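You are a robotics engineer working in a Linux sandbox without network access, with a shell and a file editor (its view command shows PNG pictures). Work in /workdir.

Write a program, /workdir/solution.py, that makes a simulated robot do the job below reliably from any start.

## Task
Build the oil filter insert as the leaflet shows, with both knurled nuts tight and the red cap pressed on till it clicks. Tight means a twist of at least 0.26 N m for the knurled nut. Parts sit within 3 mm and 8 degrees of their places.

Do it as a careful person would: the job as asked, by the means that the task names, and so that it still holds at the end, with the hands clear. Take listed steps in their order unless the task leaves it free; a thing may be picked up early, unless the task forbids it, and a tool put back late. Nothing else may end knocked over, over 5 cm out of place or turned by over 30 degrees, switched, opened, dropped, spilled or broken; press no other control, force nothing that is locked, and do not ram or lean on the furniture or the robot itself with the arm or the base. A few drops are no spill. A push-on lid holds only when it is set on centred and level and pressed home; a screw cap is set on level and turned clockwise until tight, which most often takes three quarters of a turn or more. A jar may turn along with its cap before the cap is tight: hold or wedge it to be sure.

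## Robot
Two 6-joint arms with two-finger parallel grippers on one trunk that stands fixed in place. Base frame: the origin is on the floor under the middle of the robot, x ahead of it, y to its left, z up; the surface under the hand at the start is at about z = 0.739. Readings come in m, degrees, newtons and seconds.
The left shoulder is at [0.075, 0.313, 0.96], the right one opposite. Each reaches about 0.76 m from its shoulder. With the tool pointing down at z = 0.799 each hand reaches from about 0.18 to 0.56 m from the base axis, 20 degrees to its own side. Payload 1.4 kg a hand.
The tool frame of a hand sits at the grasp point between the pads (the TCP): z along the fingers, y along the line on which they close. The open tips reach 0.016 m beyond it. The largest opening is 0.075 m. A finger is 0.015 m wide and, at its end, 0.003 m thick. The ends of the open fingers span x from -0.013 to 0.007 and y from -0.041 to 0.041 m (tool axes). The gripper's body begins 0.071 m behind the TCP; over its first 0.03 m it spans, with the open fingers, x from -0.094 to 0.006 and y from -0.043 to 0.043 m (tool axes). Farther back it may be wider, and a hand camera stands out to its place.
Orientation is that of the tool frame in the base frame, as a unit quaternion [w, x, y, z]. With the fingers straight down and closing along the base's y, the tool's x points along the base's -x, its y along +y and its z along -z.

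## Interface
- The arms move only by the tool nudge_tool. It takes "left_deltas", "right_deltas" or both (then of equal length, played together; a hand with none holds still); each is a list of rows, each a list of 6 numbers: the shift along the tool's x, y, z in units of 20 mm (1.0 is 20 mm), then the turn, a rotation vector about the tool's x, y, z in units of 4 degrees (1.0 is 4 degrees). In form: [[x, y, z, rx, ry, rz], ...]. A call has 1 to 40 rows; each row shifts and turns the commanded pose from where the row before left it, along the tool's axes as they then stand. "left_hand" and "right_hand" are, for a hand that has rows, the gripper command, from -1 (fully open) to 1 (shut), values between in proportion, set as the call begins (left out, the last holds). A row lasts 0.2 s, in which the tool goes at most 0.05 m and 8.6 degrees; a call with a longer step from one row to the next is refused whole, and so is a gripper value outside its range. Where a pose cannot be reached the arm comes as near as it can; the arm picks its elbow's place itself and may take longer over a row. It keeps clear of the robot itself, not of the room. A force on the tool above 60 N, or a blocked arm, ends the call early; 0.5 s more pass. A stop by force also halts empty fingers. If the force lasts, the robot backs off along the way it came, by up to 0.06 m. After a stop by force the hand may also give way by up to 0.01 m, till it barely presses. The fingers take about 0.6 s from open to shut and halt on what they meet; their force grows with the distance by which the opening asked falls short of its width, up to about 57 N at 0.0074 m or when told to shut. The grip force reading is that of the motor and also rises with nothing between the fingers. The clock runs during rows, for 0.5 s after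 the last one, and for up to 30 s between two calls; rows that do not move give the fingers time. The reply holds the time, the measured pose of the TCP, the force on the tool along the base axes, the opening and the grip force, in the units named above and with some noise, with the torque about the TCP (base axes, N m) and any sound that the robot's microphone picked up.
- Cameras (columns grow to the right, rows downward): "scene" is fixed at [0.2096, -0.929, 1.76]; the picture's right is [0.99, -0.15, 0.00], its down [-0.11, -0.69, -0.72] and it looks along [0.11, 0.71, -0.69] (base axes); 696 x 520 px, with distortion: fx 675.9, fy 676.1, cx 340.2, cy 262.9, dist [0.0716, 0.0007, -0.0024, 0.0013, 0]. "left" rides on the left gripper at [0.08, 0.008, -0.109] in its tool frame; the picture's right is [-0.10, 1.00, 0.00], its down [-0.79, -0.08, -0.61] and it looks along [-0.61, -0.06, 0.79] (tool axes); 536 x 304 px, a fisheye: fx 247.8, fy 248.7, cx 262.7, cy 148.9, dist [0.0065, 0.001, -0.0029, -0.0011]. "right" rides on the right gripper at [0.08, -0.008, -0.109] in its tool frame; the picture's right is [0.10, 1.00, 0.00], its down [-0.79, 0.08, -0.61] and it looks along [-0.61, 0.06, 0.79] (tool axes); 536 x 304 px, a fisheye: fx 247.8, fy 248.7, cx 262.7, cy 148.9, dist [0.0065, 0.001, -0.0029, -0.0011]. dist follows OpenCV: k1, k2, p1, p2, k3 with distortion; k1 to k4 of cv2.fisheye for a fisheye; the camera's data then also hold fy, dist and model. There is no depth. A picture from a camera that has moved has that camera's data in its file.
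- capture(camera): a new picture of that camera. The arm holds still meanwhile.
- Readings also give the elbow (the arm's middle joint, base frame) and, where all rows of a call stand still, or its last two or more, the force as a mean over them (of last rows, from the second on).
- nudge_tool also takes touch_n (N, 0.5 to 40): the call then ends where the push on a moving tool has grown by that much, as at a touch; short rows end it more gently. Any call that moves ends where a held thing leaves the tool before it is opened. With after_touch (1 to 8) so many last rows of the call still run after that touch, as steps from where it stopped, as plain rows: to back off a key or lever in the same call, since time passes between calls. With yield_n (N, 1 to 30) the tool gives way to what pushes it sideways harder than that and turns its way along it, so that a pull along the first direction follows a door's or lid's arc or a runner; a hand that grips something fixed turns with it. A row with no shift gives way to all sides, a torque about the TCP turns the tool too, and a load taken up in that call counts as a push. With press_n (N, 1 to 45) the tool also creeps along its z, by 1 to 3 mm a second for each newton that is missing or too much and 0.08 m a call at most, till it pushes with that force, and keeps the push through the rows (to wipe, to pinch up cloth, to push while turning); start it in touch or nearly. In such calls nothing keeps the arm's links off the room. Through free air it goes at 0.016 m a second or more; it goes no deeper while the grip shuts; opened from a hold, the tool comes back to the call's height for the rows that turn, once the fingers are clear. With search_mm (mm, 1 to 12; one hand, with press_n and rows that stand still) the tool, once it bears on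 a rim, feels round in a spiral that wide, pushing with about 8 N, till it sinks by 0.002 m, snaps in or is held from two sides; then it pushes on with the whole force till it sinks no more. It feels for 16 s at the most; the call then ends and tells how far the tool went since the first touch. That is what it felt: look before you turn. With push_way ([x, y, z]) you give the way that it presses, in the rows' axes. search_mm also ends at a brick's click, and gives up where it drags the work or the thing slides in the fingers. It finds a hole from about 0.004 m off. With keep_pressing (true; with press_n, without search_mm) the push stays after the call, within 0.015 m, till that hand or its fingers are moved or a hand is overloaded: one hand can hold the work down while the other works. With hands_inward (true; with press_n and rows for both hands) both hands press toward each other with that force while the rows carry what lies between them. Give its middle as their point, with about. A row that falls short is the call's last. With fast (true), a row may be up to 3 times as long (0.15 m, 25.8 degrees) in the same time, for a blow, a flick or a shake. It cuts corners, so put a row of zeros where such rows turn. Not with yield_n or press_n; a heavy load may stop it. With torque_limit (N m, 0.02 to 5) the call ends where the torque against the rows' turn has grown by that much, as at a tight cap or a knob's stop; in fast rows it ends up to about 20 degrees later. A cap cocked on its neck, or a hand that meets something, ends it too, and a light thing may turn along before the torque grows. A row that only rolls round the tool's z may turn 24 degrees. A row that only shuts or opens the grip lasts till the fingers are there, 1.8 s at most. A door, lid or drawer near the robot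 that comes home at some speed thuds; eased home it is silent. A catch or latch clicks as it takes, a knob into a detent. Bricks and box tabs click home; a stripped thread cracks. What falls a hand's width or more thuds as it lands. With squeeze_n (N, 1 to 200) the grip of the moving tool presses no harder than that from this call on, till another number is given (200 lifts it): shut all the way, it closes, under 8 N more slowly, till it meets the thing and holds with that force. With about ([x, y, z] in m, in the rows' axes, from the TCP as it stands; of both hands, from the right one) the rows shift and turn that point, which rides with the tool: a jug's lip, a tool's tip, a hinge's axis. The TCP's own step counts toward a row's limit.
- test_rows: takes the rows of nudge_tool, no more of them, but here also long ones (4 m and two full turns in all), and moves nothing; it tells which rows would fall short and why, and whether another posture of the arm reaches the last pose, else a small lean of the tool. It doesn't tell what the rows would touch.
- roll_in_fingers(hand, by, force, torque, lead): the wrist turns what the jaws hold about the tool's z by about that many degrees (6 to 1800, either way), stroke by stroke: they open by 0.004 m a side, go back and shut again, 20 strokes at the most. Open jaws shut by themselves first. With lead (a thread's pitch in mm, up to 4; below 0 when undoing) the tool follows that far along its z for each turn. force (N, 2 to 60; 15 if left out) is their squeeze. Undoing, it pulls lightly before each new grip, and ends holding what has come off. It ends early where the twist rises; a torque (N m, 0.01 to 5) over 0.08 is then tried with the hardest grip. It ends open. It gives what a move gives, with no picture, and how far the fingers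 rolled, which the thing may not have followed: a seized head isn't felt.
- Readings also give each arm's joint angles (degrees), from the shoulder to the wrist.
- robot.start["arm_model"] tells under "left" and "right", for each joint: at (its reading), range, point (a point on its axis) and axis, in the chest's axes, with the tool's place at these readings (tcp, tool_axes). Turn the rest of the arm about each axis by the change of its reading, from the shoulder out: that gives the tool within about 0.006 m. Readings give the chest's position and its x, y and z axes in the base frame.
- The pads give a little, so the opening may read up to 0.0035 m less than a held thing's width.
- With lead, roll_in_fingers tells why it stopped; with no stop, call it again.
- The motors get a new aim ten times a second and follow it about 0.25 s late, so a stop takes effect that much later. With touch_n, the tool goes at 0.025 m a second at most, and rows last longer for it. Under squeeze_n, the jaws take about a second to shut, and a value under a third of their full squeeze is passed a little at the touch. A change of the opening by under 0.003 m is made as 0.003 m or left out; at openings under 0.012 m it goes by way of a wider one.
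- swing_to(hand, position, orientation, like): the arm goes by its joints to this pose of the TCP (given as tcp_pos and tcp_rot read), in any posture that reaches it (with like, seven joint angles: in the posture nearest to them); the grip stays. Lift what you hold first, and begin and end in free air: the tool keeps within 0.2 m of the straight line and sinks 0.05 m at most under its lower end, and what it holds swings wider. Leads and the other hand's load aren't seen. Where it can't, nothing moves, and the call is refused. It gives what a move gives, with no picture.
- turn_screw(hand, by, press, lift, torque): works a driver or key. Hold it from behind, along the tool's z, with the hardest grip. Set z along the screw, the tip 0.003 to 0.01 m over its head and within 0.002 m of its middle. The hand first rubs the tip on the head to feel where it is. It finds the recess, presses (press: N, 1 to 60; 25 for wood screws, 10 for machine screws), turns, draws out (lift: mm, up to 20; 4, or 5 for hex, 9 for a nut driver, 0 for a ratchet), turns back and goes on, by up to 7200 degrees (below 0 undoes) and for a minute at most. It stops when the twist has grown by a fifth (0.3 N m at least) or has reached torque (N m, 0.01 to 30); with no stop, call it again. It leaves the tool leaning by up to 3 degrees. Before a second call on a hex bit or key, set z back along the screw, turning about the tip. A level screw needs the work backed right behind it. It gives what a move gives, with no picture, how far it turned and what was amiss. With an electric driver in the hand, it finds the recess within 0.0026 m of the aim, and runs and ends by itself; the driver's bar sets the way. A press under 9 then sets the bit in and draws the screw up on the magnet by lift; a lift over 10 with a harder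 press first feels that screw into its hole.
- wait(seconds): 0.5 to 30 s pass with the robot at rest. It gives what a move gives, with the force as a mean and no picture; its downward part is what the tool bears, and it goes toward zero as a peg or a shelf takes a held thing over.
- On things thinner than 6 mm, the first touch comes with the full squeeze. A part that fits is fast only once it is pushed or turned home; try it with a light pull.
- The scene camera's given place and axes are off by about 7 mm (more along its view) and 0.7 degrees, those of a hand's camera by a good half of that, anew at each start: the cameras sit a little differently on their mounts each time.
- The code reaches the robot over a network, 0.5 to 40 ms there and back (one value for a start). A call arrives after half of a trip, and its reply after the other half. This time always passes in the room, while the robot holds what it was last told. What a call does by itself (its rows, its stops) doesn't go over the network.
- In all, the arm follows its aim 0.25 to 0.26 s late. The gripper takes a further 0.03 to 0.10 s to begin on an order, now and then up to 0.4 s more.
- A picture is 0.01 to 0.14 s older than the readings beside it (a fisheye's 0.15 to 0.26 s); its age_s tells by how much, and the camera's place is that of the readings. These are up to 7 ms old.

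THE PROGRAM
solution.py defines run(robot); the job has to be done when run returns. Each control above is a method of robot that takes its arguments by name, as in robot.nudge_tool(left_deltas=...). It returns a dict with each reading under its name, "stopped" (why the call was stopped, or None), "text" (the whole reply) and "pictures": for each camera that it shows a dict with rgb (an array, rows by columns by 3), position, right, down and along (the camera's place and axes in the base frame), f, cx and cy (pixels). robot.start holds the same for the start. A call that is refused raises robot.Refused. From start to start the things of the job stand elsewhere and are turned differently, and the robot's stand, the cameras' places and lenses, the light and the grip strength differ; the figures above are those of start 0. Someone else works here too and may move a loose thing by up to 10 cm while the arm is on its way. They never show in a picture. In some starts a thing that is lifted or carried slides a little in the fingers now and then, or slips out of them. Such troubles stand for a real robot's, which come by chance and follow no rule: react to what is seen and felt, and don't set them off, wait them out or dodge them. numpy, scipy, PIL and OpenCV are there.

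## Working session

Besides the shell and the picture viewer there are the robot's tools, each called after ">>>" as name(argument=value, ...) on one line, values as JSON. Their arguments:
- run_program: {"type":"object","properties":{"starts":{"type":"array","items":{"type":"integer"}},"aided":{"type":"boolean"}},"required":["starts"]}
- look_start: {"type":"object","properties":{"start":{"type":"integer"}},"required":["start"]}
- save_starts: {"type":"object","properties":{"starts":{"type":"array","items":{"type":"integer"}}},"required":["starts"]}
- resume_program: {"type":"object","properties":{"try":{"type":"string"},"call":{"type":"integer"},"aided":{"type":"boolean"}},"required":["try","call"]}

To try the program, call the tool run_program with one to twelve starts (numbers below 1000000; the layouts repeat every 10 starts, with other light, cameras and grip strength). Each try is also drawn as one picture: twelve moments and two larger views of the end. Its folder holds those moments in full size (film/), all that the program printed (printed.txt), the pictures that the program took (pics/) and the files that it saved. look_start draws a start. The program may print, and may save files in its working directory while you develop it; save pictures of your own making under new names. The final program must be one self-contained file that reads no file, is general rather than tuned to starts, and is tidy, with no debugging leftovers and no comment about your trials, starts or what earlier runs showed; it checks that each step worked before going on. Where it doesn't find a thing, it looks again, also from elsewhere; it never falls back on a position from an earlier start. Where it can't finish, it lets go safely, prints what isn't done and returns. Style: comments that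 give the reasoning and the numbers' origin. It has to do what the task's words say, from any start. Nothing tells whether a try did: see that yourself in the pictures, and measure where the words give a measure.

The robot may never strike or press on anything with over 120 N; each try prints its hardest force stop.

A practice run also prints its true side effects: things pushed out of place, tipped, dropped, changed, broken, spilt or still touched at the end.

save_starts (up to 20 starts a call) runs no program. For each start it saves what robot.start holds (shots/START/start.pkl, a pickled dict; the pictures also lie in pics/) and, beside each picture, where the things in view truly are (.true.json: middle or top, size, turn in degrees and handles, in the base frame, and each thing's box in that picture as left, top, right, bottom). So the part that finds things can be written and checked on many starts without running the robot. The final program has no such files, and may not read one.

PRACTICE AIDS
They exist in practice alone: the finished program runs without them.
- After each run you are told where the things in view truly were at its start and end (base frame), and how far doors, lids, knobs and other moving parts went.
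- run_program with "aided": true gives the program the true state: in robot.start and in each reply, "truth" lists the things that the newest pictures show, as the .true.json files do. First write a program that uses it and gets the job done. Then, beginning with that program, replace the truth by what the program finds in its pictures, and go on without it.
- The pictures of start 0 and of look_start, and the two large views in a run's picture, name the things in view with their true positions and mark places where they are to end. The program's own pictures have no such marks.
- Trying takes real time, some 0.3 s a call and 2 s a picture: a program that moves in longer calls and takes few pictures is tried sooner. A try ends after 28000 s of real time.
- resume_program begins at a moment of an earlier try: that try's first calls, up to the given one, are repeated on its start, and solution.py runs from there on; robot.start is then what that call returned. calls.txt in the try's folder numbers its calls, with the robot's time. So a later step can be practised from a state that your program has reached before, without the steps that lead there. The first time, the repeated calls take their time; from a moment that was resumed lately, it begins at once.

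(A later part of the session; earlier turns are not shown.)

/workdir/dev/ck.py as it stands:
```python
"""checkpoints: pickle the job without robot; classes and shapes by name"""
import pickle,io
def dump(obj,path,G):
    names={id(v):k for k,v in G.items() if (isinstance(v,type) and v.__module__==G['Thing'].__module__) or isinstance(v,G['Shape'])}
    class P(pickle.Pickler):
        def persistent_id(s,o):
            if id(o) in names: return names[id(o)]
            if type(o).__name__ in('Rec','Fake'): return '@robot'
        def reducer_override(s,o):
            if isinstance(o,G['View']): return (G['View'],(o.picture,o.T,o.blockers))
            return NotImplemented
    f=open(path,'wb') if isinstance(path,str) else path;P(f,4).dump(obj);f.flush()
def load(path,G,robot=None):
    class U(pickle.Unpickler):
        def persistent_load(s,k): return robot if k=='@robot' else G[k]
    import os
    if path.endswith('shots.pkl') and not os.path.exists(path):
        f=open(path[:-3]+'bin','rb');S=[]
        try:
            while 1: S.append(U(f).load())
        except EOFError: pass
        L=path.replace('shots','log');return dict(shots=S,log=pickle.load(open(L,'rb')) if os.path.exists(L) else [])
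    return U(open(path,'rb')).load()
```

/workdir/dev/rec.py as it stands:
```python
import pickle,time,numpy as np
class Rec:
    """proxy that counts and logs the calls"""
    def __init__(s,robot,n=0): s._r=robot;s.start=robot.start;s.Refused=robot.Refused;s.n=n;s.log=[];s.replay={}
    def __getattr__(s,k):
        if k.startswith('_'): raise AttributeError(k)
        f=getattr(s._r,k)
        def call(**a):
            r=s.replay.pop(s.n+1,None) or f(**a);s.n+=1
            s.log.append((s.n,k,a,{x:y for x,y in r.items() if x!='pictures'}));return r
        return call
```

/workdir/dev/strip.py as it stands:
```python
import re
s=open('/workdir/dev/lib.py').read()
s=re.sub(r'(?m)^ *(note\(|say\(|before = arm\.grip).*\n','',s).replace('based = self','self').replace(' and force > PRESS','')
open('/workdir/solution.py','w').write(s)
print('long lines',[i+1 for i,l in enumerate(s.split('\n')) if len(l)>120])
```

```bash
cd /workdir && ls && ls src dev | head -200 && cat dev/build.sh && wc -l src/*.py solution.py tmp/final_089.py
```

```text
__pycache__
dev
pics
runs
shots
solution.py
src
start0
tmp
dev:
__pycache__
build.sh
bundle.py
cases.py
ck.py
common.py
devbot.py
dry.py
e1.py
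ed.py
errfit.py
ev.py
fake.py
fing.py
fit1.py
fit2.py
fit3.py
kin.py
lg.py
lib.py
logs.py
main_a.py
main_b.py
main_c.py
main_close.py
main_d.py
main_e.py
main_f.py
main_g.py
main_h.py
main_i.py
main_j.py
main_k.py
main_l.py
main_m.py
main_n.py
main_survey.py
mc.py
mont.py
plot.py
rec.py
show.py
stocks.py
stray.py
stray2.py
strip.py
supports.py
sv.py
t1.py
t10.py
t100.py
t101.py
t102.py
t103.py
t104.py
t105.py
t106.py
t107.py
t108.py
t109.py
t11.py
t110.py
t111.py
t112.py
t113.py
t114.py
t115.py
t116.py
t117.py
t118.py
t119.py
t12.py
t120.py
t121.py
t122.py
t123.py
t124.py
t13.py
t14.py
t15.py
t16.py
t17.py
t18.py
t19.py
t2.py
t20.py
t21.py
t22.py
t23.py
t24.py
t25.py
t26.py
t27.py
t28.py
t29.py
t3.py
t30.py
t31.py
t32.py
t33.py
t34.py
t35.py
t36.py
t37.py
t38.py
t39.py
t4.py
t40.py
t41.py
t42.py
t43.py
t44.py
t45.py
t46.py
t47.py
t48.py
t49.py
t5.py
t50.py
t51.py
t52.py
t53.py
t54.py
t55.sh
t56.py
t57.py
t58.py
t59.py
t6.py
t60.py
t61.py
t62.py
t63.py
t64.py
t65.py
t66.py
t67.py
t68.py
t69.py
t7.py
t70.py
t71.py
t72.py
t73.py
t74.py
t75.py
t76.py
t77.py
t78.py
t79.py
t8.py
t80.py
t81.py
t82.py
t83.py
t84.py
t85.py
t86.py
t87.py
t88.py
t89.py
t9.py
t90.py
t91.py
t92.py
t93.py
texts.py
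undef.py

src:
a_basics.py
b_vision.py
c_parts.py
d_hand.py
e_model.py
f_arm.py
g_space.py
h_a_search.py
h_bench.py
i_plan.py
j_job.py
k_job.py
#!/bin/bash
# usage: build.sh [dev main]
cd /workdir; cat src/*.py > dev/lib.py; cp dev/lib.py solution.py
if [ -n "$1" ]; then cat dev/common.py dev/$1 >> solution.py; else python3 dev/strip.py; fi
python3 -m py_compile solution.py && wc -l solution.py
python3 dev/undef.py
   179 src/a_basics.py
   277 src/b_vision.py
   213 src/c_parts.py
    49 src/d_hand.py
   118 src/e_model.py
   228 src/f_arm.py
   118 src/g_space.py
   102 src/h_a_search.py
   428 src/h_bench.py
    82 src/i_plan.py
   254 src/j_job.py
   185 src/k_job.py
  2289 solution.py
  2183 tmp/final_089.py
  6705 total
```

```bash
cd /workdir && diff -ru tmp/src_089 src --exclude=__pycache__ | head -400
```

```text
diff -ru '--exclude=__pycache__' tmp/src_089/f_arm.py src/f_arm.py
--- tmp/src_089/f_arm.py	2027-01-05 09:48:03.027196589 +0000
+++ src/f_arm.py	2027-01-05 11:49:09.499540180 +0000
@@ -125,21 +125,26 @@
         return self.send(ramp[1:] + ramp[-1:] * self.REST)
 
     def push(self, force):
-        """Presses down with that force for a moment. Kept up, more than 30 N count as a blocked arm."""
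+        """Presses down with that force for a moment. Kept up, more than 30 N count as a blocked arm.
+        The rows are long, but only strain the soft joints: the hand itself hardly moves."""
         unloaded, self.load = self.aim - self.strain(self.q), -force
         peak, self.load = unloaded + self.strain(self.q), 0.0
-        self.send(self.rows_to(self.aim, peak) + [peak] + self.rows_to(peak, unloaded))
+        ramp = list(np.linspace(unloaded, peak, int(self.row_count(unloaded, peak) / 3.5) + 2))
+        self.send(ramp[1:] + ramp[::-1], fast=True)
 
     def rest(self, rows=1, **options):
         return self.send([self.aim] * rows, **options)
 
-    def rows_to(self, a, b):
-        """Postures from a to b that start and end gently."""
+    def row_count(self, a, b):
+        """How many rows at full speed the way from the posture a to b takes."""
         T = chain(np.linspace(a, b, 9))[0]
         steps = inv(T[:-1]) @ T[1:]
-        count = 8 * max(norm(steps[:, :3, 3], axis=1).max() / self.ROW_SHIFT,
-                        norm(rot_log(steps[:, :3, :3]), axis=1).max() / self.ROW_TURN)
-        speed = np.r_[0.3, 0.7, np.ones(int(count)), 0.7, 0.3]
+        return 8 * max(norm(steps[:, :3, 3], axis=1).max() / self.ROW_SHIFT,
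+                       norm(rot_log(steps[:, :3, :3]), axis=1).max() / self.ROW_TURN)
+
+    def rows_to(self, a, b):
+        """Postures from a to b that start and end gently."""
+        speed = np.r_[0.3, 0.7, np.ones(int(self.row_count(a, b))), 0.7, 0.3]
         return list(a + np.outer(np.cumsum(speed) / speed.sum(), b - a))
 
     def follow(self, corners, **options):
@@ -212,7 +217,7 @@
         if self.held and loaded:
             load = self.held.shape.balls
             own = np.vstack([own, np.c_[apply(self.grip, load[:, :3]), load[:, 3]]])
-        motor = points[..., 4:5, :] - 30 * MM * axes[..., 4:5, :]  # the fifth joint's stands out along its axis
+        motor = points[..., 4:5, :] - 50 * MM * axes[..., 4:5, :]  # the fifth joint's stands out by 80 mm
         centres = np.concatenate([apply(T, own[:, :3]), LINK_BALLS @ points[..., 1:5, :], motor], -2)
         return centres, np.r_[own[:, 3], [LINK_RADIUS] * (len(LINK_BALLS) + 1)]
 
diff -ru '--exclude=__pycache__' tmp/src_089/h_bench.py src/h_bench.py
--- tmp/src_089/h_bench.py	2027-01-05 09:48:03.027229779 +0000
+++ src/h_bench.py	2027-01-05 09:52:47.267126199 +0000
@@ -18,6 +18,18 @@
     return sorted(views, key=lambda view: -len(outline_of(view, thing.T)) / norm(view.eye - thing.middle) ** 2)[:4]
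 
 
+def right_way_round(views, T):
+    """The cap's pose T, or that end for end. Its outline is much the same both ways, but the middle
+    of its foot is at most 0.55 times as red as the face round it, and that of its top at least 0.75."""
+    ends, scores = (T, T @ pose(CAP.height * EZ, turn(0, np.pi))), [0, 0]
+    for view, (k, end) in itertools.product(views, enumerate(ends)):
+        middle, face = (sample(view.light, view.pixels(apply(end, spots)))[:, 0] + DARKNESS / 4
+                        for spots in (level_shifts(3 * MM), ring(5.5 * MM, 12)))
+        facing = -unit(point(inv(end), view.eye))[2]
+        scores[k] += max(facing - 0.2, 0) * np.log(0.65 * np.median(face) / np.percentile(middle, 15))
+    return ends[np.argmax(scores)]
+
+
 class Bench:
     """Both arms, what they have found on the bench, and the ways of looking at it."""
     FIRST_GUESS = np.array([0.53, 0.03, 0.737])  # the middle of the bench's work area, in the robot's frame
@@ -224,6 +236,7 @@
         changes = np.vstack([pose(slides), pose(R=spins)])
         for windows in ((6, 3), (3, 2)):
             T = Fit(views, outline, best_pose(views, outline, T, T @ changes)[0], prior, windows=windows).T
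+            T = right_way_round(views, T) if shape is CAP else T
         # Each view is a pixel or so off in its own way.
         fits = [Fit([view], outline, T, 16 * prior, windows=(2, 1.5)) for view in views]
         count = sum(fit.count for fit in fits) + 5
diff -ru '--exclude=__pycache__' tmp/src_089/k_job.py src/k_job.py
--- tmp/src_089/k_job.py	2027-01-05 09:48:03.027308399 +0000
+++ src/k_job.py	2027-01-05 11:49:09.499364410 +0000
@@ -146,8 +146,10 @@
         """Presses the held cap on, harder each time till it clicks, and lets it go. The fingers keep
         it level. The same push frees a shaft that sticks in the plate."""
         cap = arm.held
-        for force in (22, 36, 48, 48):  # a push fit takes up to 38 N, and the links' give costs a tenth
+        for force in (43, 52, 52):  # a push fit takes up to 38 N, and the links' give costs a tenth
             arm.push(force)
+            if not self.clicked:
+                self.check_cap(arm)
             self.raise_top(arm.carried[2, 3] - cap.place[2])
             note(str(force), offset(arm.carried, pose(CAP_LEVEL * EZ)), *self.sounds)
             if self.is_fast(cap) and force > PRESS:
@@ -156,6 +158,16 @@
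             arm.glide(shifted(cap.T, -MM * EZ) @ inv(arm.grip))
         raise Trouble("the cap did not click")
 
+    def check_cap(self, arm):
+        """A cap that has been knocked up between the fingers is set aside: let go here, it would roll away."""
+        view = arm.look()
+        # In the fingers' shadow a single pixel is mostly grain, so the hue is that of their mean.
+        light = sample(view.light, view.pixels(apply(arm.carried, CAP.paint[0]))).mean(0)
+        if np.log(light + DARKNESS / 100) @ RED < TINTED:
+            arm.glide(shifted(arm.target, (arm.held.depth + FREE) * EZ))
+            self.set_aside(arm)
+            raise Trouble("the cap was knocked off the shaft")
+
 
 def run(robot):
     job = Job(robot)
```

```bash
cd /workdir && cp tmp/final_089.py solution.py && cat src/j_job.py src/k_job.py
```

```text
# ---------------------------------------------------------------- moving parts

class Handling(Bench):
    """Takes a part from where it is and sets it in a place."""

    def __init__(self, robot):
        super().__init__(robot)
        self.tried = []  # the tool's pose at each grasp so far; where a second is needed, another is better

    def plan(self, things, seat, gaps=(WIDE, NARROW)):
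        """The first move of the best way to get one of the things into the seat: thing, arm, grasp
        index and place. Where no grasp suits both ends, it is set down and taken anew in between."""
        def rate(thing, gap=gaps[0]):
            tools = thing.T @ grasp_poses(thing.shape)
            stale = sum(0.5 * np.exp(-((tools - T) ** 2 @ [4, 4, 4, 3000]).sum(-1)) for T in self.tried)
            return [stale + rate_grasps(Space(arm, self.posts(arm, [thing])), thing, gap) for arm in self.arms]

        def best_move(taking):
            moves = [(np.inf,)]
            for place, (onward, leaving) in goals.items():
                for arm, *costs in zip(self.arms, taking, leaving):
                    cost, index = best_grasp(seat.shape, *costs)
                    moves.append((cost + onward, arm, index, place))
            return min(moves, key=lambda move: move[0])

        starts, goals, stops = {thing: rate(thing) for thing in things}, {seat: (0, rate(seat, gaps[1]))}, None
        for _ in range(4):
            thing = min(starts, key=lambda thing: best_move(starts[thing])[0])
            cost, *move = best_move(starts[thing])
            if cost < np.inf:
                return thing, *move
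            stops = stops or {stop: rate(stop) for stop in self.stopovers(thing)}
            goals = {stop: (best_move(costs)[0], costs) for stop, costs in stops.items()}
        if PINCH in gaps:
            raise Trouble(f"no hand can bring a {seat.shape.name} to its place")
        return self.plan(things, seat, (PINCH, PINCH))

    def roomy_spots(self):
        """The spot with the most room in each third of the bench's near half."""
        spots = grid(np.arange(-0.18, 0.02, 0.01), np.arange(-0.39, 0.39, 0.01), [0.0]).reshape(-1, 3, 26, 3)
        posts = np.vstack([t.shape.posts(t.T) for t in self.standing()])
        return [third[post_gaps(third, np.array([60 * MM]), posts).min(1).argmax(), 0]
                for third in spots.swapaxes(0, 1).reshape(3, -1, 1, 3)]

    def stopovers(self, thing):
        """Free places for a thing: empty slots, and every steady way of resting on the roomy spots."""
        shape = thing.shape
        # So near the bench the hand tips by 85 degrees at most; from 102 a part falls onto its side by itself.
        rests = shape.rests + [shape.resting(102 * DEG)] * bool(thing.T[2, 2] < -0.9)
        places = [Thing(shape, upright(spot, yaw) @ rest) for spot in self.roomy_spots() for rest in rests
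                  for yaw in np.arange(0, 360, 45 if abs(rest[2, 2]) < 0.9 or shape.period else 360) * DEG]
        return ([slot for slot in self.slots if slot.shape is shape and slot not in self.things]
                + [place for place in places if place.middle[2] < 30 * MM and self.elbow_room(place) > 12 * MM])

    def confirm(self, arm, thing, reach):
        """Where a new picture shows the thing, which has to be within reach of where it was noted."""
        fit = self.locate(thing, [arm.look()], level_shifts(reach), NEAR)
        note('seen', offset(fit.T, thing.T), int(fit.support * 100))
        if fit.support < SEEN * (1 if thing.T[2, 2] > 0.9 else 0.7):  # lying steel mirrors the bench and shows less
            raise Trouble(f"the {thing.shape.name} is not where it should be")
        return fit.T

    def grasp(self, arm, thing, index):
        """Shuts the fingers on a thing where it is."""
        shape = thing.shape
        grasp, width = grasp_poses(shape)[index], shape.width_at(shape.holds[index[0]])
        self.tried.append(thing.T @ grasp)
        self.stand_aside(self.other(arm))
        room = self.space(arm, [thing]).gaps(arm.model.joints(thing.T @ grasp[None])[0], width)[0, :-3].min()
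        self.go_near(arm, thing.T @ grasp, width + 2 * np.clip(room, PINCH, WIDE))
        thing.T = self.confirm(arm, thing, 8 * MM)
        arm.approach(thing.T @ grasp, (14, 5))
        note('at', offset(arm.tool, thing.T @ grasp))
        if norm(offset(arm.tool, thing.T @ grasp)[:3]) > 4.5 * MM:
            raise Trouble(f"something keeps the hand from the {shape.name}")
        arm.rest(6, opening=0)
        if abs(arm.width + 1.2 * MM - width) > 3 * MM:  # the pads give by about 1.2 mm
            raise Trouble(f"the fingers missed the {shape.name}")
        arm.held, arm.grip = thing, inv(arm.tool) @ thing.T
        arm.grip[1, 3] -= point(arm.grip, grasp[2, 3] * EZ)[1]  # the fingers centre what they hold

    def go_near(self, arm, T, opening):
        self.go(arm, arm.model.joints(way_out(self.space(arm), T, opening))[0], opening)

    def lift(self, arm, place, step, spare=FREE):
        """Raises the held thing straight up till a picture shows that it is free of the place."""
        level = place.place[2] + place.depth + spare
        if arm.load <= 0:
            arm.bear(WEIGHTS[arm.held.shape])
        for _ in range(4):
            arm.glide(shifted(arm.target, max(level + 3 * MM - arm.carried[2, 3], 0) * EZ), step)
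            self.check_grip(arm)
            if arm.carried[2, 3] > level - 3 * MM:
                return
        raise Trouble(f"the {arm.held.shape.name} does not come free")

    def check_grip(self, arm):
        """Sees how the held thing sits in the fingers. It may have slid, and swung between the pads."""
        view = arm.look()
        based = self.sight_base(arm, view)
        shape, columns = arm.held.shape, self.columns([arm.held])
        pivot = pose(inv(arm.grip)[:3, 3])
        outline = lambda view, T: shape.outline(view, T @ inv(pivot), columns)
        prior = belief([MM, 0.7 * MM, MM], np.array([0.7, 1.2, 0.7]) * DEG, arm.tool[:3, :3])
        expected = arm.carried @ pivot
        fit = Fit([view], outline, expected, prior)
        for swings in ([0], np.arange(-15, 16, 1.5)):
            slide, swing = grid(np.arange(-min(shape.height / 2, 65 * MM), 12 * MM, 0.7 * MM), swings).T
            poses = pose(expected[:3, 3] + np.outer(slide, expected[:3, 2]),
                         arm.tool[:3, :3] @ turn(1, swing * DEG) @ arm.grip[:3, :3])
            other = Fit([view], outline, best_pose([view], outline, expected, poses)[0], prior)
            fit = other if other.support > fit.support + 0.05 else fit
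        before = arm.grip
        note('grip', offset(inv(arm.tool) @ fit.T @ inv(pivot), before), int(fit.support * 100), 'B' * based)
        if fit.support < 0.85 * SEEN:  # the dark fingers and their shadow swallow some of its edges
            raise Trouble(f"the {shape.name} does not sit right in the fingers")
        arm.grip = inv(arm.tool) @ fit.T @ inv(pivot)

    def put(self, arm, place):
        """Sets the held thing in its place. Where it does not enter, it is tried on a spiral out to 4 mm."""
        for k in range(10):
            goal = self.line_up(arm, place, turn(2, 2.4 * k)[:, 0] * np.sqrt(k) * 1.3 * MM)
            try:
                seated = self.lower(arm, goal, place)
                if seated and (arm.load or place.shape not in ON_SHAFT):
                    self.settle(arm, goal)
            except Trouble:
                if arm.held:
                    self.lift(arm, place, BRISK, 30 * MM)  # what is under it may have been jolted up
                raise
            if seated:
                self.things.remove(arm.held)
                self.things.append(place)
                place.T, arm.held = pose(place.place, goal[:3, :3]), place
                return
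            self.lift(arm, place, BRISK)
        raise Trouble(f"the {place.shape.name} does not go in")

    def line_up(self, arm, place, shift):
        """Brings the held thing over its place, and anew if pictures from there call for another pose."""
        for _ in range(3):
            goal, noted = self.bring(arm, shifted(place.T, shift), place.depth), place.T
            planned = goal @ inv(arm.grip)
            self.check_grip(arm)
            if place.shape is GEAR and place in self.seats:
                self.sight_square(arm.look())
            goal = moved(goal, offset(place.T, noted))
            change = offset(goal @ inv(arm.grip), planned)
            if norm(change[:3]) < 3 * MM and norm(change[3:]) < 2.5 * DEG:
                break
        return goal

    def bring(self, arm, T, depth):
        """Carries the held thing to above T, or a like pose that suits the hand better; returns that."""
        shape = arm.held.shape
        goals = T @ pose(R=turn(2, np.arange(0, 2 * np.pi - 1e-6, shape.period or 5 * DEG)))
        tools = goals @ inv(arm.grip)
        space = Space(arm, self.posts(arm), loaded=False)
        cost = rate_poses(space, tools, depth + FREE, arm.width + 2 * NARROW, 3 * MM)
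        if cost.min() == np.inf:
            raise Trouble(f"the {shape.name} is held so that it cannot be set in")
        # It arrives as high as the arm reaches, in case it has slid on the way.
        q, room = arm.model.joints(shifted(tools[cost.argmin()], np.outer(depth + FREE + np.arange(0, 25, 4) * MM, EZ)))
        self.go(arm, q[room >= min(room[0], 2 * DEG)][-1])
        return goals[cost.argmin()]

    def lower(self, arm, goal, place):
        """Lets the held thing down to goal, and tells if it got there. A short first stride shows
        whether it enters, but the plate, which jostles the shaft all the way, goes down in one."""
        above = lambda height: shifted(goal, height * EZ) @ inv(arm.grip)
        level = lambda: arm.carried[2, 3] - goal[2, 3]
        arm.approach(above(place.mouth + 4 * MM), ((place.depth - place.mouth) / MM + 6, 4, 2), EZ)
        note('hover', offset(arm.carried, goal))
        weight, aimed = arm.load, 0 if place.shape is PLATE else place.mouth - 9 * MM
        while True:
            expected = max(min(level() - 6 * MM, place.mouth - 4 * MM), 3 * MM)
            if aimed > 4 * MM:
                arm.glide(above(aimed))
            else:
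                arm.land(above(0))
                arm.load = weight * (level() > 3 * MM)
            if level() > expected:
                # A light push helps it over a chamfer or past friction, but not past a flat rim.
                note('caught', offset(arm.carried, goal))
                arm.glide(above(level() - 2 * MM), BRISK)
                arm.bear(weight - 3, 2)
                arm.load = weight
            if not 3 * MM < level() <= expected:
                break
            aimed = level() - 2 * BRISK
        if 4 * MM < level() < place.mouth - 4 * MM:
            self.check_grip(arm)  # it may have slid down ahead of the fingers
        note('end', offset(arm.carried, goal))
        return level() < 6 * MM  # no seat has a ledge that low

    def settle(self, arm, goal):
        """Takes all strain off the held thing and sets it straight: a tall one that is let go a
        degree off plumb rocks and may jump out."""
        if arm.load:
            arm.bear(0, 2)
        aim = pose(arm.carried[:3, 3] - MM * EZ, goal[:3, :3])
        arm.glide(aim @ inv(arm.grip), BRISK)
        for _ in range(5):
            askew = np.cross(arm.carried[:3, 2], goal[:3, 2])
            say(' askew %.2f' % (norm(askew) / DEG), end='')
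            if norm(askew) * arm.held.shape.height < 0.6 * MM:
                break
            aim = moved(aim, np.r_[0, 0, 0, 0.7 * askew])
            arm.glide(aim @ inv(arm.grip))

    def let_go(self, arm):
        """Lets the held thing go, and sees that it stays in its place, or how it comes to lie on the bench."""
        thing, arm.held = arm.held, None
        self.withdraw(arm)
        if thing.depth:
            self.confirm(arm, thing, 2 * MM)
        elif not self.examine(thing):
            raise Trouble(f"the {thing.shape.name} has rolled off")

    def withdraw(self, arm):
        """Opens the fingers, if they are shut, and takes the hand a little way off."""
        if arm.load:
            arm.bear(0, 3)
        if arm.opening == 0:
            arm.rest(4, opening=min(arm.width + 2 * NARROW + 2 * MM, OPEN))
        arm.glide(way_out(self.space(arm), arm.tool, arm.opening))

    def set_aside(self, arm):
        """Lets the held thing down on a roomy spot just as it hangs. It has to be looked for anew."""
        stand = arm.model.stand[:3, 3]
        spot = min(self.roomy_spots(), key=lambda spot: abs(spot[1] - stand[1]))
        T = pose(spot, attitude(np.arctan2(spot[1] - stand[1], spot[0] - stand[0]), 20 * DEG))
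        centres, radii = arm.balls(arm.model.joints(T)[0], arm.width)
        T = shifted(T, -(centres[:, 2] - radii).min() * EZ)
        self.go(arm, arm.model.joints(shifted(T, 30 * MM * EZ))[0])
        arm.glide(T, 4 * MM)
        self.things.remove(arm.held)
        arm.held = None
        self.withdraw(arm)

    def free_hands(self):
        """Puts back what a hand holds, and takes both hands off the work."""
        for arm in self.arms:
            if arm.held:
                with contextlib.suppress(Trouble):
                    if arm.held not in self.seats:
                        self.put(arm, arm.held)
                    self.let_go(arm)
            if arm.held:
                self.set_aside(arm)
            elif self.space(arm).clearance(arm.q, arm.width) < 8 * MM:
                self.withdraw(arm)


# ---------------------------------------------------------------- the job

class Job(Handling):
    ATTEMPTS = 8  # at one seat, before giving up
    # A free nut reads 0.05 N m, and readings scatter by 0.1: FIRM is safely past the 0.26 asked
    # for. Pads that creep before that have to show ENOUGH, which is less than they gave in motion.
    FIRM, ENOUGH = 0.44, 0.29

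    def __init__(self, robot):
        super().__init__(robot)
        self.tight = []  # the seats of the nuts that have been tightened

    @property
    def clicked(self):
        """The cap snaps as it goes on, and pops if it comes off again."""
        return [sound for sound in self.sounds if sound in ("snap", "pop")][-1:] == ["snap"]

    def is_fast(self, seat):
        if seat.shape is CAP:
            return self.clicked and seat.place[2] < CAP_LEVEL + 4 * MM
        return seat.shape is not NUT or seat in self.tight

    def to_do(self):
        return [seat for seat in self.seats if seat not in self.things or not self.is_fast(seat)]

    def build(self):
        self.get_ready()
        self.look_around()
        attempts, in_doubt = collections.Counter(), False
        while self.to_do() or in_doubt:
            seat = (self.to_do() or self.seats[-1:])[0]
            # The plate covers all that went before, so that is looked over first.
            in_doubt |= seat.shape is PLATE and not attempts[seat]
            attempts[seat] += 1
            if attempts[seat] > 2 * self.ATTEMPTS:
                raise Trouble(f"too many attempts at the {seat.shape.name}")
            try:
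                if in_doubt:
                    self.free_hands()
                    self.look_around(seat.shape)
                    in_doubt = False
                else:
                    self.work_on(seat)
            except Trouble as trouble:
                print(f"Looking again, since {trouble}.")
                say(' TROUBLE', self.arms[0].robot.n, trouble)
                in_doubt = True

    def work_on(self, seat):
        if seat.shape is NUT and seat in self.things:
            return self.tighten(seat)
        if seat in self.things:
            _, arm, index, _ = self.plan([seat], seat)
            self.grasp(arm, seat, index)
            return self.click_on(arm)
        arm = self.fetch(seat)
        # A hand that leans by over 50 degrees gives way at the wrist and cannot press; it takes the cap anew.
        if seat.shape is CAP and arm.held is seat and lean_of(arm.tool) > 127 * DEG:
            return self.click_on(arm)
        self.let_go(arm)

    def fetch(self, seat):
        """Sets a part in the seat, or down on its way there; returns the arm, which still holds it."""
        loose = [thing for thing in self.things if thing.shape is seat.shape and thing not in self.seats]
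        if not loose:
            raise Trouble(f"no loose {seat.shape.name} is to be seen")
        in_the_way = [thing for thing in loose if norm(thing.middle[:2]) < BASE.radius]
        thing, arm, index, place = self.plan(in_the_way or loose, seat)
        say(arm.robot.n, seat.shape.name[:5], arm.name[0], '%.0f/%.0f' % (LEANS[index[1]] / DEG, seat.shape.holds[index[0]] * 1e3), '' if place is seat else 'STOPOVER', end='')
        self.tight = [other for other in self.tight if other is not seat]
        self.grasp(arm, thing, index)
        self.lift(arm, thing, 4 * MM)
        if seat.shape is CAP:
            self.sounds.clear()  # an earlier click no longer counts
        self.put(arm, place)
        return arm

    def strokes(self, nut):
        """The arm that turns the nut best, its grasp, and the headings at which a stroke starts and ends."""
        order, options = np.argsort(-wrap(SPINS)), []
        for arm in self.arms:
            cost = rate_grasps(Space(arm, self.posts(arm)), nut, NARROW + MM)[0]
            for lean, grasp, row in zip(LEANS, grasp_poses(NUT)[0, :, 0], cost):
                for fits, run in itertools.groupby(order, lambda k: row[k] < 0.7):
                    run = wrap(SPINS[list(run)])
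                    half = min(np.ptp(run) / 2, 66 * DEG)
                    if fits and half > 10 * DEG:
                        options.append((half - 0.6 * abs(lean), arm, grasp, run.mean() + half, run.mean() - half))
        if not options:
            raise Trouble("no hand can turn the nut")
        return max(options, key=lambda option: option[0])[1:]

    def tighten(self, seat):
        """Runs a nut down by its six turns, stroke by stroke: the leaning hand swings round the rod."""
        nut = Thing(NUT, upright([*seat.place[:2], PLATE_TOP + MM]))
        arm, grasp, first, last = self.strokes(nut)
        at = lambda heading: upright(nut.place, heading) @ grasp
        arc = lambda a, b, step: at(np.linspace(a, b, int(abs(a - b) / step) + 2)[1:])
        heading = lambda T: yaw_of(T @ inv(grasp))
        opening = 2 * (NUT.radius + NARROW + MM)
        self.stand_aside(self.other(arm))
        self.go_near(arm, at(first), opening)
        arm.approach(at(first), (14, 5))
        say(arm.robot.n, 'stroke', arm.name, round(180 - lean_of(grasp) / DEG), round(first / DEG), round(last / DEG), end='')
        turns, peaks = 0, []  # peaks are the twists reached since the nut last ran freely
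        # Joint friction alone can pass 0.2 N m, so before the last turn it takes more to count.
        while turns < 9 and len(peaks) < 8 and sum(peak > self.FIRM for peak in peaks) < 1 + (turns < 5.5):
            arm.rest(4, opening=0)
            if abs(arm.width - 2 * NUT.radius) > 4 * MM:
                raise Trouble("the fingers missed the nut")
            step, limit = (3 * DEG, 0.2) if turns > 5.5 or peaks else (6 * DEG, 0.4)
            stopped = arm.trace(arc(first, last, step), torque_limit=limit)
            reached = heading(arm.tool)
            turns += max(first - reached, 10 * DEG) / (2 * np.pi)
            peaks = peaks if first - reached < 45 * DEG else []
            # The faster the turn, the more twist creeping pads pass on.
            onward = np.arange(reached, last, -(2 + len(peaks) / 2) * DEG)[1:9]
            if stopped and len(onward):
                say('\n  turns %.2f' % turns, arm.robot.n, end='')
                peaks = [peak for peak in peaks + [self.twist(arm, at(onward))] if peak > 0.2]
            arm.rest(3, opening=opening)
            arm.trace(arc(heading(arm.target), first, 6 * DEG))
            arm.droop = (arm.droop + arm.meant - arm.q) / 2
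        self.withdraw(arm)
        if max(peaks, default=0) < self.ENOUGH:
            raise Trouble("the nut does not get tight")
        seat.T = upright([*seat.place[:2], PLATE_TOP])
        self.tight.append(seat)

    def twist(self, arm, poses):
        """Turns on through the poses till the twist is firm; returns the most that two readings in a row gave."""
        readings, most = [0], 0
        for T in poses:
            arm.trace([T])
            readings.append(arm.reply[arm.name + "_ft_torque"][2])
            say(' %.2f' % readings[-1], NUTYAW(arm), end='')
            most = max(most, np.mean(readings[-2:]))
            if most > self.FIRM or readings[-1] > 0.6 or (len(readings) > 4 and most < 0.15):
                break
        arm.glide(arm.tool)
        return most

    def click_on(self, arm):
        """Presses the held cap on, harder each time till it clicks, and lets it go. The fingers keep
        it level. The same push frees a shaft that sticks in the plate."""
        cap = arm.held
        for force in (43, 52, 52):  # a push fit takes up to 38 N, and the links' give costs a tenth
            arm.push(force)
            if not self.clicked:
                self.check_cap(arm)
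            self.raise_top(arm.carried[2, 3] - cap.place[2])
            note(str(force), offset(arm.carried, pose(CAP_LEVEL * EZ)), *self.sounds)
            if self.is_fast(cap) and force > PRESS:
                self.raise_top(CAP_LEVEL - cap.place[2])
                return self.let_go(arm)
            arm.glide(shifted(cap.T, -MM * EZ) @ inv(arm.grip))
        raise Trouble("the cap did not click")

    def check_cap(self, arm):
        """A cap that has been knocked up between the fingers is set aside: let go here, it would roll away."""
        view = arm.look()
        # In the fingers' shadow a single pixel is mostly grain, so the hue is that of their mean.
        light = sample(view.light, view.pixels(apply(arm.carried, CAP.paint[0]))).mean(0)
        if np.log(light + DARKNESS / 100) @ RED < TINTED:
            arm.glide(shifted(arm.target, (arm.held.depth + FREE) * EZ))
            self.set_aside(arm)
            raise Trouble("the cap was knocked off the shaft")


def run(robot):
    job = Job(robot)
    try:
        job.build()
    except Trouble as trouble:
        print(f"Giving up: {trouble}.")
    try:
        job.free_hands()
        for arm in job.arms:
            job.stand_aside(arm)
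    except Trouble as trouble:
        print(f"The hands are not clear: {trouble}.")
    left = [seat.shape.name + (" (set on, but not fast)" if seat in job.things else "") for seat in job.to_do()]
    print("Not done: " + ", ".join(left) + "." if left else "The oil filter insert is built.")
```

```bash
cd /workdir && cat dev/mc.py; cat tmp/resume.txt; cat dev/main_a.py; cat dev/common.py; nproc
```

```text
"""random layouts, ideal motion and perception: mc.py first last"""
from sv import *
import sys
def first(s): return bench(0,Job,'../runs/058_start%d/ck109.pkl'%(62+s%10))
lib.note=lambda *a:None;LOGT=[];lib.say=lambda *a,**k:LOGT.append(' '.join(map(str,a)));lib.PRESS=0;lib.NUTYAW=lambda a:''
X=pickle.load(open('../tmp/X.pkl','rb'))
class R0: n=''
def send(a,postures,opening=None,**o):
    if opening is not None: a.opening=opening;a.width=opening or a.next_width
    a.aim=np.array(postures[-1]);a.load=0;a.motors=a.aim;return False
Arm.send=send;Arm.SLACK=Arm.LASH=np.zeros(6);Arm.look=lambda a:None;Arm.bear=lambda *a:None
def push(a,f): a.sounds.append('snap')
Arm.push=push
og=Job.grasp
def grasp(b,arm,t,i): arm.next_width=t.shape.width_at(t.shape.holds[i[0]])-1.2*MM;og(b,arm,t,i)
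Job.grasp=grasp;Job.confirm=lambda b,a,t,r:shifted(t.T,b.rng.normal(0,.5*MM,3)*[1,1,.3]) if r>.003 else t.T
def cg(b,arm): arm.grip=moved(arm.grip,b.rng.normal(0,[.3*MM]*3+[.2*DEG]*3))
Job.check_grip=cg
def sq(b,v): b.seats[-2].T=upright(b.seats[-2].place,b.spin)
Job.sight_square=sq;Job.examine=lambda b,t:True
def la(b,step=None):
    for a in b.arms: b.stand_aside(a)
Job.look_around=la;Job.get_ready=lambda b:None
def tighten(b,seat):
    nut=Thing(NUT,upright([*seat.place[:2],PLATE_TOP+MM]));arm,g,f,l=b.strokes(nut);b.stand_aside(b.other(arm));T=upright(nut.place,f)@g
    b.go_near(arm,T,2*(NUT.radius+NARROW+MM));arm.approach(T,(14,5));arm.trace(upright(nut.place,np.linspace(f,l,9))@g);arm.trace(upright(nut.place,np.linspace(l,f,9))@g);b.withdraw(arm);b.tight.append(seat);b.arcs.append(round((f-l)/DEG));seat.T=upright([*seat.place[:2],PLATE_TOP])
Job.tighten=tighten
def layout(seed):
    r=np.random.default_rng(seed);b=first(40+seed%10);b.tried=[];b.arcs=[];b.spin=r.uniform(-.7,.7)*(r.random()<.3)
    S=upright([r.uniform(-.535,-.41),r.uniform(-.12,.11),r.uniform(.212,.23)],r.uniform(-7,7)*DEG)
    for a in b.arms:
        m=a.model;m.x=X[r.integers(len(X))].copy();m.x[9]=r.normal(0,X[:,9].std());m.trim*=0;m.stand=S@pose(.3*a.side*EY);a.robot=R0;a.lash=a.slack=a.droop=np.zeros(6);a.aim=a.motors
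    while True:
        b.things=list(b.fixed)
        for sh,xs,ys,yaw in [(RACK,(-.17,.05),(.15,.22),25),(RACK,(-.17,.05),(-.22,-.145),25),(HOLDER,(-.16,.09),(.34,.395),35),(PLATE,(-.14,.1),(-.36,-.3),10)]+[(sh,(-.215,.15),(-.39,.39),180) for sh in(GEAR,BUSH,NUT,NUT,CAP)]:
            for _ in range(200):
                t=Thing(sh,upright([r.uniform(*xs),r.uniform(*ys),0],r.uniform(-yaw,yaw)*DEG))
                pts=apply(t.T,sh.edges[:,:3])*[1,1,0];P=np.vstack([b.fences]+[o.shape.posts(o.T) for o in b.things])
                if post_gaps(pts[None],np.zeros(len(pts)),P).min()>6*MM and min(norm((t.place-a.model.stand[:3,3])[:2]) for a in b.arms)<.62: break
            else: break
            b.things.append(t)
        else: break
    b.slots=[Thing(shape,rack.T@pose(np.array(place)*MM),depth*MM) for rack in b.things for shape,place,depth in STOWAGE.get(rack.shape,())];b.things+=b.slots
    return b
if __name__=='__main__':
  lib.print=lambda *a:None
  for seed in (range(*map(int,sys.argv[1].split(':'))) if ':' in sys.argv[1] else map(int,sys.argv[1:])):
    b=layout(seed);LOGT.clear();t0=time.time();Job.ATTEMPTS=3
    try: b.build();res=''
    except Trouble as e: res='FAIL %s #%d'%(e,b.seats.index(b.to_do()[0]))
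    tr=[l.split('TROUBLE')[1].strip() for l in LOGT if 'TROUBLE' in l];st=[l.split()[0] for l in LOGT if 'STOP' in l]
    print(seed,res,sorted(set(tr)),st,min(b.arcs+[999]),'d4',*[round(a.model.x[9]/DEG,1) for a in b.arms],'far',*[round(norm(a.model.stand[:2,3]),2) for a in b.arms],'%.0fs'%(time.time()-t0),flush=True)
090_start105/ck1121 1141
LIMIT=int(open('/workdir/tmp/limit.txt').read())
@hook(Job,'to_do')
def _(old,b):
    if b.arms[0].robot.n>LIMIT: say('LIMIT');print('call limit');raise KeyboardInterrupt
    return old(b)

import sys,pickle,time,copy,traceback; sys.path.insert(0,'/workdir/dev')
import ck
from rec import Rec
np.set_printoptions(precision=1,suppress=True,linewidth=200)
SC=np.r_[[1e3]*3,[1/DEG]*3]
LOG=open('log.txt','w');SHOTS=open('shots.bin','wb');PRESS=0;JOB=[None]
def say(*a,end='\n'): print(*a,end=end,file=LOG,flush=True)
def note(tag,d,*more): say(' '+tag,','.join('%.1f'%x for x in (d*SC)[:3]),*more,end='')
def NUTYAW(arm): return ''
def hook(cls,name):
    def deco(f):
        old=getattr(cls,name);setattr(cls,name,lambda *a,**k:f(old,*a,**k))
    return deco
def checkpoint(b,name='ck'): ck.dump(b.__dict__,'%s%d.pkl'%(name,b.arms[0].robot.n),globals())
@hook(Arm,'look')
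def _(old,a):
    v=old(a);b=JOB[0]
    ck.dump(dict(n=a.robot.n,arm=a.name,view=v,T0=v.T,tool=a.tool,width=a.width,things=[(t.shape,next((x.carried for x in b.arms if x.held is t),t.T)) for t in b.things],k=b.things.index(a.held) if a.held else None,truth=a.robot.log[-1][3].get('truth')),SHOTS,globals());return v
@hook(Job,'work_on')
def _(old,b,seat): checkpoint(b);old(b,seat);say()
@hook(Job,'take_stock')
def _(old,b,step):
    checkpoint(b,'st');say(b.arms[0].robot.n,'stock',len(b.views),end='');old(b,step);say(' lacking',[s.name for s in KIT if b.lacking(s)])
@hook(Job,'free_hands')
def _(old,b): checkpoint(b,'tr');old(b)
@hook(Job,'__init__')
def _(old,b,robot):
    JOB[0]=b
    if robot.n:
        b.__dict__=ck.load(RESUME,globals(),robot);skip=['get_ready']+['look_around']*('/st' not in RESUME)
        b.__dict__.setdefault('tried',[]);b.__dict__.setdefault('sounds',[]);b.__dict__.setdefault('tight',[s for s in b.__dict__.get('fast',[]) if s.shape is NUT])
        for a in b.arms: a.sounds=b.sounds;robot.start and a.read(robot.start)
        for k in skip:
            def once(*a,k=k,old=getattr(Job,k)):
                setattr(Job,k,old)
                if k=='look_around' and '/tr' in RESUME: b.free_hands();b.look_around((b.to_do() or b.seats[-1:])[0].shape)
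            setattr(Job,k,once)
    else: old(b,robot)
WORDS=open('/workdir/tmp/resume.txt').read().split();RESUME='/workdir/runs/'+WORDS[0]+'.pkl'
real_run=run
def run(robot):
    robot=Rec(robot,int(RESUME.split('/')[-1][2:-4]) if robot.start.get('clock',9)>1 else 0)
    if robot.n and WORDS[1:]:
        folder=RESUME.rsplit('/',1)[0];old={n:r for n,k,a,r in pickle.load(open(folder+'/log.pkl','rb'))}
        robot.start=None;robot.replay={n:old[n] for n in range(robot.n+1,int(WORDS[1])+1)}
        for s in ck.load(folder+'/shots.pkl',globals())['shots']:
            if s['n'] in robot.replay: robot.replay[s['n']]['pictures']={s['arm']:s['view'].picture}
    try: real_run(robot)
    except KeyboardInterrupt: pass
    finally: pickle.dump(robot.log,open('log.pkl','wb'))
2
```

```bash
cd /workdir && dev/build.sh main_a.py && cat tmp/resume.txt && cd dev && (timeout 500 python mc.py 0:14 > ../tmp/mc_a.txt 2>&1 & timeout 500 python mc.py 14:28 > ../tmp/mc_b.txt 2>&1; wait); cat ../tmp/mc_a.txt ../tmp/mc_b.txt
```

```text
2289 solution.py
ATTR? fit any 1752
090_start105/ck1121 1141
Traceback (most recent call last):
  File "/workdir/dev/mc.py", line 49, in <module>
    try: b.build();res=''
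         ~~~~~~~^^
  File "/workdir/dev/lib.py", line 2093, in build
    self.work_on(seat)
    ~~~~~~~~~~~~^^^^^^
  File "/workdir/dev/lib.py", line 2106, in work_on
    arm = self.fetch(seat)
  File "/workdir/dev/lib.py", line 2120, in fetch
    self.tight = [other for other in self.tight if other is not seat]
                                     ^^^^^^^^^^
AttributeError: 'Job' object has no attribute 'tight'. Did you mean: 'tighten'?
Traceback (most recent call last):
  File "/workdir/dev/mc.py", line 49, in <module>
    try: b.build();res=''
         ~~~~~~~^^
  File "/workdir/dev/lib.py", line 2093, in build
    self.work_on(seat)
    ~~~~~~~~~~~~^^^^^^
  File "/workdir/dev/lib.py", line 2106, in work_on
    arm = self.fetch(seat)
  File "/workdir/dev/lib.py", line 2120, in fetch
    self.tight = [other for other in self.tight if other is not seat]
                                     ^^^^^^^^^^
AttributeError: 'Job' object has no attribute 'tight'. Did you mean: 'tighten'?
```

```bash
cd /workdir/dev && sed -i 's/b.tried=\[\];b.arcs=\[\];/b.tried=[];b.arcs=[];b.tight=[];b.sounds=[];/; s/m=a.model;m.x=X/a.sounds=b.sounds;m=a.model;m.x=X/' mc.py && (timeout 500 python mc.py 0:14 > ../tmp/mc_a.txt 2>&1 & timeout 500 python mc.py 14:28 > ../tmp/mc_b.txt 2>&1; wait); cat ../tmp/mc_a.txt ../tmp/mc_b.txt
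```

```text
0  [] ['nut'] 105 d4 1.3 -0.9 far 0.59 0.65 22s
1  [] [] 97 d4 0.8 0.5 far 0.65 0.56 23s
2  [] [] 132 d4 1.0 0.4 far 0.49 0.58 21s
3  [] [] 128 d4 -0.3 -1.2 far 0.53 0.52 21s
4  [] [] 132 d4 0.2 -2.2 far 0.45 0.58 25s
5  [] [] 112 d4 -1.1 1.0 far 0.52 0.6 16s
6  [] [] 120 d4 1.8 0.9 far 0.57 0.58 22s
7  [] [] 127 d4 1.8 -0.7 far 0.52 0.55 23s
8  [] [] 120 d4 1.2 1.3 far 0.61 0.56 21s
9  [] [] 127 d4 0.3 -0.5 far 0.61 0.49 23s
10  ['the gear is held so that it cannot be set in'] [] 127 d4 1.2 0.6 far 0.46 0.6 23s
11  [] [] 128 d4 -0.1 1.0 far 0.52 0.59 19s
12  [] [] 105 d4 -1.8 -0.1 far 0.54 0.65 24s
13  [] [] 132 d4 0.0 -0.7 far 0.52 0.54 23s
14  [] [] 127 d4 0.7 1.4 far 0.59 0.5 21s
15  [] [] 128 d4 1.1 -1.9 far 0.5 0.66 19s
16  [] [] 90 d4 1.6 0.7 far 0.55 0.65 20s
17  [] [] 120 d4 -1.1 -1.2 far 0.53 0.58 23s
18  [] [] 112 d4 0.8 2.2 far 0.54 0.64 22s
19  [] [] 98 d4 -0.8 0.8 far 0.55 0.63 19s
20  [] [] 120 d4 -1.2 -1.3 far 0.57 0.63 18s
21  [] [] 127 d4 -1.5 -0.3 far 0.52 0.57 16s
22  [] [] 97 d4 1.7 -0.5 far 0.65 0.56 18s
23  [] [] 105 d4 0.8 1.1 far 0.58 0.63 18s
24  [] [] 128 d4 1.0 -1.7 far 0.55 0.55 15s
25  [] [] 98 d4 -0.7 3.0 far 0.55 0.63 20s
26  [] [] 120 d4 -0.4 1.8 far 0.63 0.58 19s
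27  [] [] 113 d4 1.5 -0.6 far 0.6 0.61 19s
```

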